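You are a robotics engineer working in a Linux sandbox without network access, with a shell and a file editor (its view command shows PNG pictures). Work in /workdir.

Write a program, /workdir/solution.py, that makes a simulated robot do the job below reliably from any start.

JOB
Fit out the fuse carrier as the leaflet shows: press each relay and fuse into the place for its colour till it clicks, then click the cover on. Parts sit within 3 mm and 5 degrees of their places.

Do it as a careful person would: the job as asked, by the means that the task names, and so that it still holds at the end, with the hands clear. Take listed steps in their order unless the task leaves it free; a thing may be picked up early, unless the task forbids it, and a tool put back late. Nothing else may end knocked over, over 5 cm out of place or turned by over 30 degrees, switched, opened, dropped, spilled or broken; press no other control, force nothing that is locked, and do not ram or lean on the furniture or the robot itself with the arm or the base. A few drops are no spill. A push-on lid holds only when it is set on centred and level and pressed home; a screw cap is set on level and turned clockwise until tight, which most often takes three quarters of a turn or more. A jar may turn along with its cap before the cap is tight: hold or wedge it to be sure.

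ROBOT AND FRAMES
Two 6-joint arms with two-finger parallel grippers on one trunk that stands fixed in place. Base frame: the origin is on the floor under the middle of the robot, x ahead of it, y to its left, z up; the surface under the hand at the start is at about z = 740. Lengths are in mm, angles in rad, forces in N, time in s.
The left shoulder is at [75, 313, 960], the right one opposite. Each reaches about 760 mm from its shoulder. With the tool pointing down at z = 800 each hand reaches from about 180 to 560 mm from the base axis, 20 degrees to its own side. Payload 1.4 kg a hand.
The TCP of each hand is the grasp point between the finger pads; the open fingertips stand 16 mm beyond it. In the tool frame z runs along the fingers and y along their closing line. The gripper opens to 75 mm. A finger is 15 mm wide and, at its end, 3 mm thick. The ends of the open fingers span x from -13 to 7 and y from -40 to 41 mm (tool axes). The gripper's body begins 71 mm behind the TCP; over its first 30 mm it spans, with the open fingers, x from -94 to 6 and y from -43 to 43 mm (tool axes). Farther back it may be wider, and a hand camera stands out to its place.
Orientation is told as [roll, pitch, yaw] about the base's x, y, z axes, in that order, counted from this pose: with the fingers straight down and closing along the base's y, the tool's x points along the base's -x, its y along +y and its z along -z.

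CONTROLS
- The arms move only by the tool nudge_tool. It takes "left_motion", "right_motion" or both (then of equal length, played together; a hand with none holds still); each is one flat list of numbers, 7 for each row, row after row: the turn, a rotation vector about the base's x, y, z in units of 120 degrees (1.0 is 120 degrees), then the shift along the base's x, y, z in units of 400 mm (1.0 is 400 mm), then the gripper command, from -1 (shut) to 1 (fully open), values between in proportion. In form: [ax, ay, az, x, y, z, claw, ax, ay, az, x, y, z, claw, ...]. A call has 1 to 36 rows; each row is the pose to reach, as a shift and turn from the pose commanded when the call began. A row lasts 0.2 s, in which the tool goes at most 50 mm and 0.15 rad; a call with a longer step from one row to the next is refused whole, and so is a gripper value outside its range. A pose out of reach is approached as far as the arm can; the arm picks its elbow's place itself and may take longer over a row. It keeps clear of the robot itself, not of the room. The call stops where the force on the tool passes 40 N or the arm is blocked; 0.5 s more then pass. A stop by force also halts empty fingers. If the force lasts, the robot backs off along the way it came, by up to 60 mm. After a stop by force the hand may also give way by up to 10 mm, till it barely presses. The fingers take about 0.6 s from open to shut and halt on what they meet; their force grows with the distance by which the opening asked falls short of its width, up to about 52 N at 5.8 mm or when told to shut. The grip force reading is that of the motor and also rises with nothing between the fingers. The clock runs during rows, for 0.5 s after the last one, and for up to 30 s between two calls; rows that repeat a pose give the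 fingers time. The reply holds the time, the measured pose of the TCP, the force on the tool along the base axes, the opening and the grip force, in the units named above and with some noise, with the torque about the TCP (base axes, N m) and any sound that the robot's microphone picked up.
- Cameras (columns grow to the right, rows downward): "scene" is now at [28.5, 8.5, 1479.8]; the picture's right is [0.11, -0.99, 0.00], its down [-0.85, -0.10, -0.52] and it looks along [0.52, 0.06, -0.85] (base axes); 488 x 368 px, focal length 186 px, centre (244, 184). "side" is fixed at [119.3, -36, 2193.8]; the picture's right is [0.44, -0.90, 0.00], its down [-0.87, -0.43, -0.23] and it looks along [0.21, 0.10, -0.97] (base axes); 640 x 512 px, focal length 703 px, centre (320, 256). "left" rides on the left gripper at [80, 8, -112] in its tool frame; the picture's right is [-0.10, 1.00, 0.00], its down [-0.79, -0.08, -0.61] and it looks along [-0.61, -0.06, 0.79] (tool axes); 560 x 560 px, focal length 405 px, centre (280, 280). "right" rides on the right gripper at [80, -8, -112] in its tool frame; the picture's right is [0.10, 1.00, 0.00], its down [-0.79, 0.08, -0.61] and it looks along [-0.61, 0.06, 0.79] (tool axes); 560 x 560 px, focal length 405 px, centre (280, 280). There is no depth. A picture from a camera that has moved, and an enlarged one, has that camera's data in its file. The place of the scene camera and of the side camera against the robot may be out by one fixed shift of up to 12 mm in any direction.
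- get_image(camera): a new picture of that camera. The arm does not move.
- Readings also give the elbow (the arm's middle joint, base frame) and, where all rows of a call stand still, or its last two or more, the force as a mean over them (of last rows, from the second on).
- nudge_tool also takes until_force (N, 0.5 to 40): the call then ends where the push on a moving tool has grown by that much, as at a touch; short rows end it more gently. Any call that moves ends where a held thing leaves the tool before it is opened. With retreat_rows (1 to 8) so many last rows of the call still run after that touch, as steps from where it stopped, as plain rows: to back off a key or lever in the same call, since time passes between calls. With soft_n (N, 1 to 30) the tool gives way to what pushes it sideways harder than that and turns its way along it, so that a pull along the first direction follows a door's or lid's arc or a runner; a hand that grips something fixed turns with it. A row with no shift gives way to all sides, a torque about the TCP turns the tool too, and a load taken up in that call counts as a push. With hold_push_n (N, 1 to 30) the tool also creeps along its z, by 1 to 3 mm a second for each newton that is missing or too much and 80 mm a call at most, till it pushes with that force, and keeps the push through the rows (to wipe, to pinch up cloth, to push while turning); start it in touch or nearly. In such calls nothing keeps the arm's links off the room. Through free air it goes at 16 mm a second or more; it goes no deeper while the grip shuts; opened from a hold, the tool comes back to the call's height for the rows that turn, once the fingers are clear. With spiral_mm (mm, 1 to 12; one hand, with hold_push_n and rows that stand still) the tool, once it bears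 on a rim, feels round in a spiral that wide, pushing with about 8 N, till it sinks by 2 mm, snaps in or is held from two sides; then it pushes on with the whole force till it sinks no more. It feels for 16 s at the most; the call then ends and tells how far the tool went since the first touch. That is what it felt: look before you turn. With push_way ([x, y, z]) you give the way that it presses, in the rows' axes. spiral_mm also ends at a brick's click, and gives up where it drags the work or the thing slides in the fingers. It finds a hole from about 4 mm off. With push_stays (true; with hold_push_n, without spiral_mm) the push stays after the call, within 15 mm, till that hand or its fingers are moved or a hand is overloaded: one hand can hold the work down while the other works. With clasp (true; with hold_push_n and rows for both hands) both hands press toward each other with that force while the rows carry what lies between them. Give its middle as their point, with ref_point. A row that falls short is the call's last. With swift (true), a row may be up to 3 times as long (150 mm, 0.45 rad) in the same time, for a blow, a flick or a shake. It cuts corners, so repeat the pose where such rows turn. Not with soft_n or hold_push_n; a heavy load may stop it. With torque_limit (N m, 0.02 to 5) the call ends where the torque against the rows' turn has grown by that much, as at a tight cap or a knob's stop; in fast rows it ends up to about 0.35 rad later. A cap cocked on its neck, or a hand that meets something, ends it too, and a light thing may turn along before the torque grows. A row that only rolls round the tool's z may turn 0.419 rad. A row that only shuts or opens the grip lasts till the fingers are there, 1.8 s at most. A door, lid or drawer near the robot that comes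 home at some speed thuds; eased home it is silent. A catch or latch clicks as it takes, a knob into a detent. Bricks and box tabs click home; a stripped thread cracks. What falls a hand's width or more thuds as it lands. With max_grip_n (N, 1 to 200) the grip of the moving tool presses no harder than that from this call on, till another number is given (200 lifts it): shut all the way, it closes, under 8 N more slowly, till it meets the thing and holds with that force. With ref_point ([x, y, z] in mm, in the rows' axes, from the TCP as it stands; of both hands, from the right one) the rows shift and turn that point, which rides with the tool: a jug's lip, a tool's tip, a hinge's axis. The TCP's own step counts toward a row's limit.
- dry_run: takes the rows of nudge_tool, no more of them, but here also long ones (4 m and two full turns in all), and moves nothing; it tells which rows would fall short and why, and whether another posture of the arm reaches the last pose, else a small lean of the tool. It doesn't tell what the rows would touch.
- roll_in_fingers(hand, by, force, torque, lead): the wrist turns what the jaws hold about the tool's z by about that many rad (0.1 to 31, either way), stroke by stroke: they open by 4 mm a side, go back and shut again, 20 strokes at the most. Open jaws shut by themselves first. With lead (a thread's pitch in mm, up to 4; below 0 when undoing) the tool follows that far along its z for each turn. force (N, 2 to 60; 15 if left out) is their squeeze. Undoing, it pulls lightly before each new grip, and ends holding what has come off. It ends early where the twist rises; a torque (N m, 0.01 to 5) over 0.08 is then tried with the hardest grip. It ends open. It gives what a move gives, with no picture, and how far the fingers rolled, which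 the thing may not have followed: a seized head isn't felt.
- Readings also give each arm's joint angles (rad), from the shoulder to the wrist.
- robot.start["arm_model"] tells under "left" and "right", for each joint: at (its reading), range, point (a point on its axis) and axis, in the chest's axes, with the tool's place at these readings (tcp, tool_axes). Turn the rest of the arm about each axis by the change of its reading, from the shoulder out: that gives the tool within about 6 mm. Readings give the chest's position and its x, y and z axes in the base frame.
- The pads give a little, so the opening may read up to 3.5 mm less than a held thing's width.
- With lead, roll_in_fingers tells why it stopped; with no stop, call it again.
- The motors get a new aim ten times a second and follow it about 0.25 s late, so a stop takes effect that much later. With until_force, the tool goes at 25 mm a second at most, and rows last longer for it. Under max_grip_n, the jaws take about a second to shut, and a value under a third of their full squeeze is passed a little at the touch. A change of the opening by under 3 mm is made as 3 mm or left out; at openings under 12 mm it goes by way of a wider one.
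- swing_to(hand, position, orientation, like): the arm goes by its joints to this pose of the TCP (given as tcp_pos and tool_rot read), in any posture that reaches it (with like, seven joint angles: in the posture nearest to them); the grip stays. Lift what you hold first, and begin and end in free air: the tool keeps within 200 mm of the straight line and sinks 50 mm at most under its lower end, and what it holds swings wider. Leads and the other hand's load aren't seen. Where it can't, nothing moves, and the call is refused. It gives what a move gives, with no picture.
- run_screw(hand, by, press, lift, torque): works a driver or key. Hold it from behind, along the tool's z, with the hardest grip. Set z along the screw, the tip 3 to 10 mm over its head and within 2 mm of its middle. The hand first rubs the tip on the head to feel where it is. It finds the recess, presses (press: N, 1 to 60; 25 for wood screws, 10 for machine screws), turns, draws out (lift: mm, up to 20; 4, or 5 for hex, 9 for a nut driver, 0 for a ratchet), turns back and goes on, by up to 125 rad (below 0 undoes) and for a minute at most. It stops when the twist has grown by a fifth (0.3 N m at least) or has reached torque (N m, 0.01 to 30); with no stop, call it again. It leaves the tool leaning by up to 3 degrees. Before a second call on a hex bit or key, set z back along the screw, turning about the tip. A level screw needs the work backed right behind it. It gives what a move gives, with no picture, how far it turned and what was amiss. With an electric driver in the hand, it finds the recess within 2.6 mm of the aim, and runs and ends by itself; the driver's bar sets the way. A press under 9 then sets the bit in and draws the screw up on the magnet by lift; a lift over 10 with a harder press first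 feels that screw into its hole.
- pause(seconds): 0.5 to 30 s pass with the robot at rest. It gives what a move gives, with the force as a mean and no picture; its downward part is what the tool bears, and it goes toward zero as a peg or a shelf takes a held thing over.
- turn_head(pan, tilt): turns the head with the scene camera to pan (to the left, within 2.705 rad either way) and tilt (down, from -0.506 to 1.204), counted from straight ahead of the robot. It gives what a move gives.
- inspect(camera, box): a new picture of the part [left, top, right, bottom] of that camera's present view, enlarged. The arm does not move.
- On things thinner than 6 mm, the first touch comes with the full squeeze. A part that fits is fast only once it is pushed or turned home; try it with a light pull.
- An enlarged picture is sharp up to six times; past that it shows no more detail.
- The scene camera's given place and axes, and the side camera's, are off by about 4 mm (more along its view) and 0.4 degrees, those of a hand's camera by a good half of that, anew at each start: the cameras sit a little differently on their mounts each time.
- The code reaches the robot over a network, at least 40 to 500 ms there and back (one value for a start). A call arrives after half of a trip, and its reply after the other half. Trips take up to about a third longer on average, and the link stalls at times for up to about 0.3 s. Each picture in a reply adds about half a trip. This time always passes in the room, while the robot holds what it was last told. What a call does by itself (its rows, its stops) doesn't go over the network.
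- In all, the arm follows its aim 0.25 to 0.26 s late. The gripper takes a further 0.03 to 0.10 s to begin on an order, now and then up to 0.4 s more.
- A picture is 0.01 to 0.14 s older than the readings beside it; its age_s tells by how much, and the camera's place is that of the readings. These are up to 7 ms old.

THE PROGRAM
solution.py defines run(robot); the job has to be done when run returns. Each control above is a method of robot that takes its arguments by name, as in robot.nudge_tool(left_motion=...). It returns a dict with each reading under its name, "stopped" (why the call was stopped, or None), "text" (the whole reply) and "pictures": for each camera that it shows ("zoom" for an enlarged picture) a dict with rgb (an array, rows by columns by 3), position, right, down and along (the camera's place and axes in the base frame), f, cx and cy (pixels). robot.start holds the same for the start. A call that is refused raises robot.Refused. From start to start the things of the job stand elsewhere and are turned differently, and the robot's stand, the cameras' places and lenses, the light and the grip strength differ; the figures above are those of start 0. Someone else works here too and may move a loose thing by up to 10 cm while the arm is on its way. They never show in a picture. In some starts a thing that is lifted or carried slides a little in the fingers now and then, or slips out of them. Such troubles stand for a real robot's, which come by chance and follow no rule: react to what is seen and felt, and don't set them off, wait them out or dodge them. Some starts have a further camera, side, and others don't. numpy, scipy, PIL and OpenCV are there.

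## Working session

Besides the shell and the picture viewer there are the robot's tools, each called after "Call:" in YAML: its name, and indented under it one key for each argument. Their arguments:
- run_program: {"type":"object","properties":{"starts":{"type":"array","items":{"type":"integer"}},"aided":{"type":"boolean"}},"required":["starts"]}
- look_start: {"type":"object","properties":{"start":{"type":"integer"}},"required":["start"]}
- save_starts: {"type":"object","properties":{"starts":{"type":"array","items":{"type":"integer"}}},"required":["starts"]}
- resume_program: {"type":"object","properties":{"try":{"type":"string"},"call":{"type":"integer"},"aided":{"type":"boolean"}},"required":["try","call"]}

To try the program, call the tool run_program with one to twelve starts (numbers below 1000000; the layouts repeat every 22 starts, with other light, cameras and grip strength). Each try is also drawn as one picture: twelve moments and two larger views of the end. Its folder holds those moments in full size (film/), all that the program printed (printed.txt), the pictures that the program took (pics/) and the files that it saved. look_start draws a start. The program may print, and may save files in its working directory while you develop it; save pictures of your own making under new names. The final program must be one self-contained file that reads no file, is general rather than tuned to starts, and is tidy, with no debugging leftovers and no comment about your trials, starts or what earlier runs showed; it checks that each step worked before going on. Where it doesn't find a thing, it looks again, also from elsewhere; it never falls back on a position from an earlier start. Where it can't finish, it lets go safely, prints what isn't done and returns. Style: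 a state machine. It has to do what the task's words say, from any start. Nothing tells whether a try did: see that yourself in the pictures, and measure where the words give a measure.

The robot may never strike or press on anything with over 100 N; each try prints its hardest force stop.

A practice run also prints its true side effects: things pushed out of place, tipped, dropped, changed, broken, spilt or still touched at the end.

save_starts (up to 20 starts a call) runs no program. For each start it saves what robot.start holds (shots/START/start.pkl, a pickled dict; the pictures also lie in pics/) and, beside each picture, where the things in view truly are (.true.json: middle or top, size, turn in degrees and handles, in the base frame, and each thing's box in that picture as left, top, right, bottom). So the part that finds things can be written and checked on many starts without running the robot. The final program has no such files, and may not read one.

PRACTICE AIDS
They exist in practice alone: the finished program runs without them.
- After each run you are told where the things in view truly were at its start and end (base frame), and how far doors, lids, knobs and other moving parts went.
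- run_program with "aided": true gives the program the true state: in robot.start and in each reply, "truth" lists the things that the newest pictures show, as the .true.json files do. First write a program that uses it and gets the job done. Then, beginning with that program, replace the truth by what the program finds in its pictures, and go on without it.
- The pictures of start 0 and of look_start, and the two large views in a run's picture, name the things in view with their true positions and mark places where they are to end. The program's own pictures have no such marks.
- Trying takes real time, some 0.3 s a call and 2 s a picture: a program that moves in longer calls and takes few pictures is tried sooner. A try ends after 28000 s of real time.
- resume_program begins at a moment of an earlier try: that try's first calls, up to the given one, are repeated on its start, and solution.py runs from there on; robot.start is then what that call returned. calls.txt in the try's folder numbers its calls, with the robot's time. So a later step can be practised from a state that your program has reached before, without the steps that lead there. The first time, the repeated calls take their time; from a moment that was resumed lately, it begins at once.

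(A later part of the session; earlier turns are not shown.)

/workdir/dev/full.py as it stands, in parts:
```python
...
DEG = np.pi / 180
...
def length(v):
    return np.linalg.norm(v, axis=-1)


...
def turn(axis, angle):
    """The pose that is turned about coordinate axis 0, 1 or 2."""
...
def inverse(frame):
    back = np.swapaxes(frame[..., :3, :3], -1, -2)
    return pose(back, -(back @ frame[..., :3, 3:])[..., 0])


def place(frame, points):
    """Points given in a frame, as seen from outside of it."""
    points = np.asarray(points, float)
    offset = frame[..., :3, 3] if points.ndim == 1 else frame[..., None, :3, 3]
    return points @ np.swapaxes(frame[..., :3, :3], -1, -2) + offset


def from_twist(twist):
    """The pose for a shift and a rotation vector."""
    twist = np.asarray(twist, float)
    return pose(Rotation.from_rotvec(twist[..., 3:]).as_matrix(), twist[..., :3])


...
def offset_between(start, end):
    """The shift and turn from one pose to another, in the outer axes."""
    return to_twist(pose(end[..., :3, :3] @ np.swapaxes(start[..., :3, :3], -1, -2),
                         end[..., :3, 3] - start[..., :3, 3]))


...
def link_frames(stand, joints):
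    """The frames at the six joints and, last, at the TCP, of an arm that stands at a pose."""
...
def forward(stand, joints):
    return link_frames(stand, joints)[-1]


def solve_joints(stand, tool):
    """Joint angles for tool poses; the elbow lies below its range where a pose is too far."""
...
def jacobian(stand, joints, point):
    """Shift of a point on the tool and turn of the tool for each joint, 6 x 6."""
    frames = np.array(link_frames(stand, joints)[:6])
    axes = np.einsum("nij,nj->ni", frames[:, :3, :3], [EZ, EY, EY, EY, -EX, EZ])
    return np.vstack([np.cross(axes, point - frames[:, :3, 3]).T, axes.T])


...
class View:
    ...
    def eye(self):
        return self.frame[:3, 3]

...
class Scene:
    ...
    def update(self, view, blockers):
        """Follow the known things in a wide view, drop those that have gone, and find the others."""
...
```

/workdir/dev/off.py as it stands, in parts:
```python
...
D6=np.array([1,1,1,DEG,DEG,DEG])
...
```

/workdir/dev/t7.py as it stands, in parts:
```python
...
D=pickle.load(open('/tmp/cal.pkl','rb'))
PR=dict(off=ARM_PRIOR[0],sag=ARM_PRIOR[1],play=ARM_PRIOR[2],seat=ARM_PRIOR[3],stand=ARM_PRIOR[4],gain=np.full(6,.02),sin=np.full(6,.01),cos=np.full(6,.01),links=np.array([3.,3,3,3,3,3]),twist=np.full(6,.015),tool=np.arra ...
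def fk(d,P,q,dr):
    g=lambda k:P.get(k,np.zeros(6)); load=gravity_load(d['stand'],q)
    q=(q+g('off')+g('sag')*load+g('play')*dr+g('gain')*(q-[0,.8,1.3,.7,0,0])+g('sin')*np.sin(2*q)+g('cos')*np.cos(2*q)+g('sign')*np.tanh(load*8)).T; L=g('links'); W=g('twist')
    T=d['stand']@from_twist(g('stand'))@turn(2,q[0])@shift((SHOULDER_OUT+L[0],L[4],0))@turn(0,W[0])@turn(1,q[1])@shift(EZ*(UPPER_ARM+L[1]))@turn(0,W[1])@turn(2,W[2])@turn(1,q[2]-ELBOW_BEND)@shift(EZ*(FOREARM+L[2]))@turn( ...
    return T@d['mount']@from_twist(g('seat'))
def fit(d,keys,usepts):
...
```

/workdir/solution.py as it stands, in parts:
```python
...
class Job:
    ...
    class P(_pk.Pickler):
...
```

```bash
cd /workdir/dev && cat > t8.py <<'EOF'
from t7 import *
d=D['025_start9']['left']; keys=['off','sag','play','seat','stand']
for drop in ([7,10],[7,9,10],[7,10,5,6]):
    e=dict(d); e['cal']=[s for i,s in enumerate(d['cal']) if i not in drop]; c,P,a,b=fit(e,keys,0); print(drop,c,a,b,P['off']/DEG,P['stand']/D6)
    if drop==[7,9,10]:
        S=d['stand']@from_twist(P['stand']); M=d['mount']@from_twist(P['seat'])
        for i,(q,dr,s) in enumerate(d['cal']):
            T=fk(d,P,q,dr)@s; C=fk(d,P,*d['cal'][8][:2])@d['cal'][8][2]
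            print(i,q,dr.round(),(solve_joints(S,C@inverse(s)@inverse(M))-solve_joints(S,fk(d,P,q,dr)@inverse(M)))/DEG,offset_between(C,T)/D6)
        for q,dr,p,t in d['pts']: print(q,place(turn(2,-q[0]),place(fk(d,P,q,dr),p)-t-(-6,3,0)))
EOF
python t8.py
```

```text
[7, 10] 95.84702008919436 1.54421337015916 7.176340956533001 [ 0.71  1.03 -0.95  3.89 -0.67  4.52] [ 1.76 -0.38 -1.59  0.8  -0.32  0.  ]
[7, 9, 10] 53.98771750549513 1.089890380506519 6.840875332242788 [ 0.78  0.43 -0.3   3.73 -0.78  4.66] [ 2.4  -0.9  -2.74  0.68 -0.52  0.  ]
0 [-0.9   0.62  1.11  1.11  0.31  0.69] [-1.  1. -1. -1.  1.  1.] [-0.19 -0.18  0.39 -0.2   0.   -0.  ] [ 1.55  0.9   0.44 -0.01 -0.    0.19]
1 [-0.57  0.58  0.93  1.25 -0.17 -0.73] [ 1. -0. -1.  1. -1. -1.] [-0.18 -0.36  0.79 -0.47  0.11  0.07] [ 1.06  0.41  0.91 -0.08  0.11  0.22]
2 [-0.35  0.56  2.01 -0.17 -0.53 -1.86] [ 1. -1.  1.  1. -1. -0.] [-0.27  0.09  0.01 -0.08  0.03 -0.21] [ 1.38  1.96  0.56  0.04 -0.14  0.11]
3 [-0.91  0.5   2.24 -0.45  0.3   1.9 ] [-1. -1.  1. -1.  0.  1.] [-0.16 -0.03  0.    0.13 -0.06  0.08] [ 1.33  1.15  0.35 -0.11 -0.07  0.25]
4 [-0.33  0.54  1.68  0.49 -0.75  1.59] [ 1.  1. -1.  1. -1.  0.] [-0.17  0.   -0.15  0.22  0.23 -0.21] [ 0.62  0.32  0.36 -0.22 -0.15 -0.05]
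5 [-0.86  0.58  1.71  0.28  0.58 -1.77] [-1.  1. -1.  1.  1. -0.] [ 0.19 -0.06  0.12 -0.18 -0.24  0.31] [-0.49 -0.64  0.23  0.02 -0.09  0.15]
6 [-0.39  0.98  1.1   0.83 -0.48 -1.76] [ 1.  1. -1.  1. -1.  1.] [ 0.07 -0.06  0.2  -0.11  0.   -0.05] [-0.07 -0.69  0.38 -0.01 -0.05 -0.12]
7 [-0.67  1.06  0.63  1.31 -0.22  1.88] [-1.  1. -1.  1.  1.  1.] [-0.8  -3.14  6.2  -2.77 -0.08 -0.47] [11.36  1.04  1.41 -0.16 -0.39  0.35]
8 [-0.79  0.52  1.67  0.43  0.05  1.77] [-1. -1.  1. -0. -0.  0.] [ 0.  0. -0.  0. -0. -0.] [0. 0. 0. 0. 0. 0.]
9 [-1.04  1.21  0.62  1.23  0.58  1.4 ] [-1.  1. -1.  1.  0. -0.] [-0.56 -1.59  3.32 -1.49 -0.11 -0.31] [ 5.93  0.58  1.18 -0.01 -0.13  0.29]
10 [-0.91  1.17  0.53  1.29  0.7  -1.75] [ 1. -0. -1.  1.  1. -0.] [-1.09 -3.25  6.68 -2.91 -0.4  -0.36] [12.32  3.35  2.64  0.02 -0.52  0.83]
11 [-0.63  0.55  1.46  0.67  0.03 -1.71] [ 1. -1.  1. -0. -1.  1.] [-0.08  0.02  0.09  0.    0.02  0.02] [ 0.96  0.06  0.78 -0.08 -0.07  0.08]
[-0.99  0.85  1.29  0.85 -0.11  0.93] [-2.09 -3.17 -0.68]
[-0.95  0.94  1.17  1.01 -0.12 -1.19] [-2.42 -3.04  0.79]
[-1.04  0.51  1.95  0.54  0.11  1.99] [-2.55 -5.24 -0.2 ]
[-0.54  0.41  2.17  0.6   0.05  0.35] [-6.28 -1.8   0.59]
[-0.1   0.86  1.37  0.44 -0.12  1.36] [-5.05  6.09  2.78]
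[-0.19  1.35  0.51  1.09  0.78 -1.47] [ 4.95 14.59  6.94]
[-0.92  0.74  1.57  0.76 -0.01  0.85] [-3.44 -3.98  0.3 ]
[-0.6   0.61  1.79  0.66 -0.    0.24] [-4.9  -0.8   0.06]
[-0.38  0.66  1.79  0.78  0.2   0.81] [-7.43  0.42  0.64]
[-0.32  0.97  1.2   0.43 -0.15  1.35] [-4.44  2.34  1.66]
[-0.39  0.84  1.45  0.3   0.04  0.98] [-5.78  0.97  1.19]
[-0.26  1.29  0.62  0.92  0.76 -1.31] [ 3.11 13.27  5.81]
[-1.06  0.72  1.56  0.73 -0.26  1.26] [-2.14 -5.75  0.97]
[ 0.25  0.97  1.18  0.9  -0.12 -1.85] [-4.67  6.24  2.89]
[-0.08  1.1   0.87  0.95 -0.36  1.08] [0.67 7.84 3.84]
[-0.07  1.28  0.52  1.17 -0.38  1.21] [ 8.91 11.7   5.52]
[-0.47  1.02  1.18  0.2  -0.23  0.96] [-3.37  2.12  1.9 ]
[-0.34  1.11  0.96  0.44 -0.35  0.42] [0.7  6.08 2.56]
[-0.68  0.68  1.66  0.73  0.   -1.09] [-4.8  -2.07  0.13]
[7, 10, 5, 6] 58.83359350048099 1.3229645608194665 6.597637960305165 [ 0.63  1.25 -1.06  3.94 -0.45  4.56] [ 1.38 -0.2  -1.    0.47 -0.34  0.  ]
```

```bash
cd /workdir/dev && cat > t8.py <<'EOF'
from t7 import *
d=D['025_start9']['left']; base=['off','sag','play','seat','stand']; print(d['stand'][:3,3],d['carrier'][:3,3],[D[r][n]['stand'][:3,3] for r in D for n in ('left','right')])
P0=dict(PR)
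for k,f in (('stand',6),('off',5),('sag',10),('gain',5),('links',6),('twist',5),('tool',4),('sign',5),('seat',5)):
    PR.update(P0); PR[k]=P0[k]*f; PR['off']=P0['off']*5
    c,P,a,b=fit(d,base+[k]*(k not in base),1); print(k,round(c),round(a,1),round(b,1),P['off']/DEG,P['stand']/D6,P[k])
EOF
python t8.py
```

```text
[ 60.1 299.8 959.9] [496.72 -49.27 780.31] [array([ 60.1, 299.8, 959.9]), array([  60.1, -300.2,  959.9]), array([ 60.2, 299.9, 959.9]), array([  60.2, -300.1,  959.9]), array([ 60.1, 300. , 959.9]), array([  60.1, -300. ,  959.9]), array([ 59.7, 299.8, 960. ]), array([  59.7, -300.2,  960. ])]
stand 1173 3.9 3.8 [ 0.07  5.34 -3.29  4.82 -0.69  4.69] [ 6.58  2.05 -3.6  -1.11 -2.83 -0.  ] [ 6.58  2.05 -3.6  -0.02 -0.05 -0.  ]
off 1217 3.8 3.8 [ 0.07  5.11 -3.2   4.78 -0.67  4.7 ] [ 4.77  1.25 -2.56 -1.   -2.65 -0.  ] [ 0.    0.09 -0.06  0.08 -0.01  0.08]
sag 1185 3.9 3.8 [ 0.09  5.34 -3.35  4.75 -0.67  4.7 ] [ 4.63  1.21 -2.28 -1.05 -2.74  0.  ] [ 0.   -0.01  0.01 -0.    0.03  0.  ]
gain 1080 4.0 3.4 [-0.37  5.65 -2.72  4.03 -0.57  4.78] [ 3.64  2.04  0.97 -0.62 -1.9  -0.  ] [-0.01 -0.   -0.01  0.   -0.02  0.  ]
links 1012 3.9 3.2 [-0.17  6.14 -3.85  5.   -0.59  4.73] [ 9.49 -1.25 -3.09 -0.22 -1.33 -0.  ] [-4.52 -1.56 -4.2  -6.66  1.71  0.61]
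twist 741 2.8 3.1 [ 0.16  4.06 -2.88  4.71 -1.03  4.8 ] [ 4.04 -0.61 -2.85 -0.62 -2.23 -0.  ] [-0.02  0.01  0.01 -0.01  0.   -0.01]
tool 1194 3.8 3.8 [ 0.07  4.91 -3.13  4.96 -0.68  3.19] [ 5.2   0.98 -4.25 -0.93 -2.54 -0.  ] [-0.45  0.11 -2.49 -0.   -0.    0.02]
sign 1134 3.4 3.7 [ 0.16  4.14 -2.18  4.42 -0.66  4.66] [ 4.62  0.89 -2.02 -0.95 -2.58  0.  ] [-0.    0.02 -0.01  0.01 -0.01  0.  ]
seat 1214 3.8 3.8 [ 0.07  5.11 -3.2   4.78 -0.67  4.88] [ 4.77  1.25 -2.57 -1.   -2.65 -0.  ] [-3.25  0.51  0.07 -0.    0.   -0.  ]
```

```bash
cd /workdir/dev && cat > t8.py <<'EOF'
from t7 import *
np.set_printoptions(precision=1)
base=['off','sag','play','seat','stand']
d=D['025_start9']['left']; e=dict(d); e['cal']=[s for i,s in enumerate(d['cal']) if i not in (7,9,10)]; c,P,a,b=fit(e,base,1); print(c,a,b)
c,P,a,b=fit(e,base,0)
C=d['carrier'].copy(); C[:3,3]=(500.3,-52,780); M=d['mount']@from_twist(P['seat'])
for i,(q,dr,s) in enumerate(d['cal']):
    R=forward(d['stand'],q); o=offset_between(R,C@inverse(s)@inverse(M))/D6; m=offset_between(R,fk(d,P,q,dr)@inverse(M))[:3]
    print(i,R[:3,3],o,round(length(o[:3]),1),'model',m,round(length(m),1))
for q,dr,p,t in d['pts']:
    R=forward(d['stand'],q); E=fk(d,P,q,dr); m=offset_between(R,E@inverse(M))[:3]; o=m+t-place(E,p); print(R[:3,3],o,round(length(o),1),'model',m,round(length(m),1))
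EOF
python t8.py
```

```text
758.5720836697832 2.188091062461006 3.4941471332197325
0 [405.5 -10.8 968.4] [ 7.4  8.3 -8.2  5.1  2.5 -3.7] 13.8 model [-0.6 13.3 -7.1] 15.1
1 [ 417.5    2.4 1025.5] [ -0.2   7.9 -11.3   3.2   1.7  -3.9] 13.8 model [-8.2 12.7 -9.6] 17.9
2 [472.4  18.3 874.6] [  1.8   1.9 -16.5   3.1   0.6  -2.7] 16.7 model [ -6.6   8.1 -15.3] 18.5
3 [421.4 -19.5 856.1] [ 10.1   2.5 -17.    6.7   0.7  -2.9] 19.9 model [  1.6   7.9 -16.1] 18.0
4 [492.8  66.4 884.7] [ 3.9  2.3 -8.4  1.8  0.2 -2.5] 9.6 model [-4.9  7.3 -7.8] 11.8
5 [441.8 -62.4 870.2] [  5.7  12.2 -18.3   6.5   2.9  -3. ] 22.8 model [ -4.5  15.9 -17.5] 24.1
6 [514.8 -10.7 848.8] [ 0.3  7.3 -8.5  1.5  1.2 -3.2] 11.2 model [-9.2 10.9 -7.5] 16.1
7 [493.  -38.3 877.2] [-5.8  5.8 -9.9  2.5  2.4 -4. ] 12.9 model [-4.7 11.3 -8.1] 14.6
8 [454.2 -28.  892.9] [  7.5   6.1 -14.1   4.8   1.5  -3.6] 17.1 model [ -2.   10.5 -13.4] 17.2
9 [437.  -88.4 856.3] [  6.4   8.2 -10.2   6.    3.5  -3.3] 14.6 model [ 2.6 13.  -8.6] 15.8
10 [458.4 -95.6 867.8] [ -7.7  11.8 -14.1   6.    4.6  -3.6] 20.0 model [ -5.2  18.9 -11.4] 22.6
11 [456.8 -38.9 922.9] [  0.1   8.6 -16.1   4.2   2.2  -3.7] 18.2 model [ -8.6  13.2 -14.7] 21.6
[331.3 -80.5 806.9] [10.9 12.7 -6.9] 18.1 model [ 1.1 15.7 -7.6] 17.5
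[ 282.1 -110.9  807.1] [ 7.3 15.7 -6.7] 18.6 model [-2.6 18.9 -6. ] 20.0
[315.2 -15.3 809.9] [10.4 10.3 -9.4] 17.4 model [-1.4 12.8 -9.6] 16.0
[290.9 190.1 788.4] [ 6.2  7.5 -0.2] 9.7 model [-6.1 12.1  0.4] 13.6
[613.3 265.7 806.9] [ 2.3 -1.6 -9.3] 9.8 model [-8.1  7.9 -6.6] 13.1
[635.  276.2 785.8] [-16.3  -5.8 -11.5] 20.8 model [-14.7  10.5  -4.6] 18.6
[334.4  -5.  794.7] [10.8 12.3 -5.4] 17.2 model [-0.4 15.6 -5.1] 16.4
[360.9 105.4 792.9] [ 5.2  9.4 -2.3] 11.0 model [-5.3 14.5 -2.2] 15.6
[394.1 238.2 790.9] [6.1 3.9 0. ] 7.3 model [-6.6 10.1  0.7] 12.1
[626.5 127.8 805.7] [  3.6   4.2 -10.8] 12.2 model [-5.8 10.9 -9.2] 15.4
[581.5 132.6 803.3] [  5.5   6.3 -10. ] 13.0 model [-5.5 12.4 -8.8] 16.1
[645.2 231.5 790.7] [-14.   -2.8 -12.2] 18.8 model [-13.6  12.2  -6.4] 19.4
[274.9 -83.  801.2] [13.1 13.  -9.9] 21.0 model [ 1.1 15.  -9. ] 17.5
[570.1 364.9 794.6] [-3.1 -7.8 -4.2] 9.4 model [-15.1   0.1  -1.3] 15.2
[594.6 234.7 796.1] [-4.1 -2.4 -7.8] 9.1 model [-8.8  8.4 -4. ] 12.8
[609.1 240.2 794.1] [-12.6  -6.1  -8.2] 16.2 model [-9.   8.  -2.7] 12.3
[616.1  13.  806.2] [  5.4   6.9 -14.4] 16.8 model [ -2.7  13.4 -12.5] 18.5
[619.5  57.4 796.5] [ -2.    5.5 -13. ] 14.2 model [ -5.3  14.  -10.4] 18.2
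[347.5  17.8 795.5] [ 3.3 12.2 -4.4] 13.4 model [-7.7 16.6 -4.3] 18.8
```

```bash
cd /workdir/dev && cat > t8.py <<'EOF'
from t7 import *
np.set_printoptions(precision=1)
base=['off','sag','play','seat','stand']
def table(d,Ct):
    c,P,a,b=fit(d,base,0); C=d['carrier'].copy(); C[:3,3]=Ct; M=d['mount']@from_twist(P['seat']); Q=[];O=[]
    for q,dr,s in d['cal']: Q.append(q); O.append(offset_between(forward(d['stand'],q),C@inverse(s)@inverse(M)))
    for q,dr,p,t in d['pts']:
        E=fk(d,P,q,dr); o=offset_between(forward(d['stand'],q),E@inverse(M)); o[:3]+=t-place(E,p); Q.append(q); O.append(o)
    return np.array(Q),np.array(O)
for r,n,Ct in (('025_start9','left',(500.3,-52,780)),('025_start6','left',(557.5,-78,780)),('025_start6','right',(557.5,-78,780))):
  d=D[r][n]; Q,O=table(d,Ct)
  def feats(q):
    F=link_frames(d['stand'],q); T=F[-1]; J=jacobian(d['stand'],q,T[:3,3])[:3]*DEG
    return dict(J=J,base=np.eye(3),tool=T[:3,:3],links=np.column_stack([F[0][:3,0],F[1][:3,2],F[2][:3,2],F[3][:3,2]]),gain=J*(q-[0,.8,1.3,.7,0,0]),quad=J*(q-[0,.8,1.3,.7,0,0])**2,tilt=np.cross(np.eye(3)[:2],T[:3,3]-F[0][:3,3]).T*DEG,side=F[0][:3,1:2])
  X=[feats(q) for q in Q]
  for ks in (['J'],['J','base'],['J','base','tool'],['J','base','links'],['J','base','gain'],['J','base','side'],['J','base','tilt'],['J','base','links','side','tilt','tool']):
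    A=np.vstack([np.hstack([x[k] for k in ks]) for x in X]); y=O[:,:3].ravel(); b=np.linalg.lstsq(A,y,rcond=1e-4)[0]; print(r[4:],n,ks,round((y-A@b).std()*1.73,2),b)
EOF
python t8.py
```

```text
start9 left ['J'] 8.04 [ 0.3  2.7 -3.3  4.   0.8  4.8]
start9 left ['J', 'base'] 5.39 [ 0.1  1.2 -1.8  6.1 -0.4  5.2 14.8 -2.3 -3.2]
start9 left ['J', 'base', 'tool'] 5.11 [ 0.1  1.1 -1.8  6.2 -0.5  1.9 15.8 -2.9 -7.2  0.1  2.5 -4.2]
start9 left ['J', 'base', 'links'] 4.6 [-0.1  2.  -2.6  4.5 -0.5  4.9 18.9 -3.  -3.  -5.6 -4.7 -2.9 -3.2]
start9 left ['J', 'base', 'gain'] 4.38 [-0.9  2.7 -3.2  4.5 -0.4  5.   5.2  3.5  1.5 -1.8 -1.  -0.5 -0.3 -1.9 -0.3]
start9 left ['J', 'base', 'side'] 5.27 [-0.5  1.2 -1.9  6.1 -0.6  4.7 13.7 -2.9 -3.4  6.7]
start9 left ['J', 'base', 'tilt'] 4.6 [ 0.1  5.2 -2.8  5.8 -0.4  4.8  9.8 -1.1 -3.2 -1.1 -3.3]
start9 left ['J', 'base', 'links', 'side', 'tilt', 'tool'] 3.78 [-0.3  3.  -3.1  4.9 -0.6  1.6 17.8 -5.5 -4.1 -9.6 -2.2 -1.6  2.2  3.7  0.2 -1.  -0.1  2.1 -5.8]
start6 left ['J'] 2.91 [-0.3  0.3 -0.   0.6  2.3 -2.4]
start6 left ['J', 'base'] 1.73 [-0.3 -0.2  0.5  1.3  1.3 -2.3  6.3  0.  -0.9]
start6 left ['J', 'base', 'tool'] 1.56 [-0.3 -0.4  0.9  1.1  1.2 -0.8  7.5 -0.7 -3.  -0.2 -1.1 -2.2]
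start6 left ['J', 'base', 'links'] 1.38 [-0.4  0.   0.5  0.7  1.  -2.3  8.3  0.5 -0.3 -0.1 -1.9 -1.  -2. ]
start6 left ['J', 'base', 'gain'] 1.34 [-0.6 -0.1  0.6  0.8  0.9 -2.2  5.5  1.8 -0.1 -0.5 -0.4 -0.4 -0.6 -0.8 -0. ]
start6 left ['J', 'base', 'side'] 1.54 [-0.6 -0.2  0.6  1.1  1.1 -2.8  5.4 -0.7 -0.7  4.6]
start6 left ['J', 'base', 'tilt'] 1.44 [-0.3  1.7  0.   1.2  1.1 -2.4  4.5  0.6  1.  -0.4 -1.3]
start6 left ['J', 'base', 'links', 'side', 'tilt', 'tool'] 1.18 [-0.4  0.3  0.3  0.9  0.9 -0.9  8.3 -1.5 -1.1 -3.6  0.2 -0.6 -0.2  0.9  0.2 -0.3 -0.2 -1.2 -1.9]
start6 right ['J'] 3.13 [-0.2  1.2 -1.6  1.5 -0.1 -0.8]
start6 right ['J', 'base'] 1.7 [-0.2  0.7 -0.3  1.9 -0.1 -1.5  7.4  2.4  2.5]
start6 right ['J', 'base', 'tool'] 1.61 [-0.2  0.6 -0.2  2.  -0.1 -0.6  8.2  3.   1.1 -0.1 -0.7 -1.5]
start6 right ['J', 'base', 'links'] 1.58 [-0.2  0.8 -0.5  1.9 -0.1 -1.4  8.   3.  -0.1 -0.3 -0.2 -1.1 -2.2]
start6 right ['J', 'base', 'gain'] 1.45 [-0.1  0.2  0.1  2.1 -0.1 -1.4  7.6  2.5  0.3 -0.2 -0.1 -0.4 -0.7 -0.6  1. ]
start6 right ['J', 'base', 'side'] 1.7 [-0.2  0.7 -0.3  1.9 -0.1 -1.6  7.5  2.3  2.5  0.7]
start6 right ['J', 'base', 'tilt'] 1.63 [-0.2  1.6 -0.5  1.9 -0.3 -1.5  6.2  2.6  2.2  0.1 -0.8]
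start6 right ['J', 'base', 'links', 'side', 'tilt', 'tool'] 1.43 [-0.2  1.1 -0.6  1.9 -0.3 -0.6  9.1  4.1 -0.5 -2.2  0.  -0.9 -0.1  0.4 -0.1 -0.3 -0.2 -0.7 -2.1]
```

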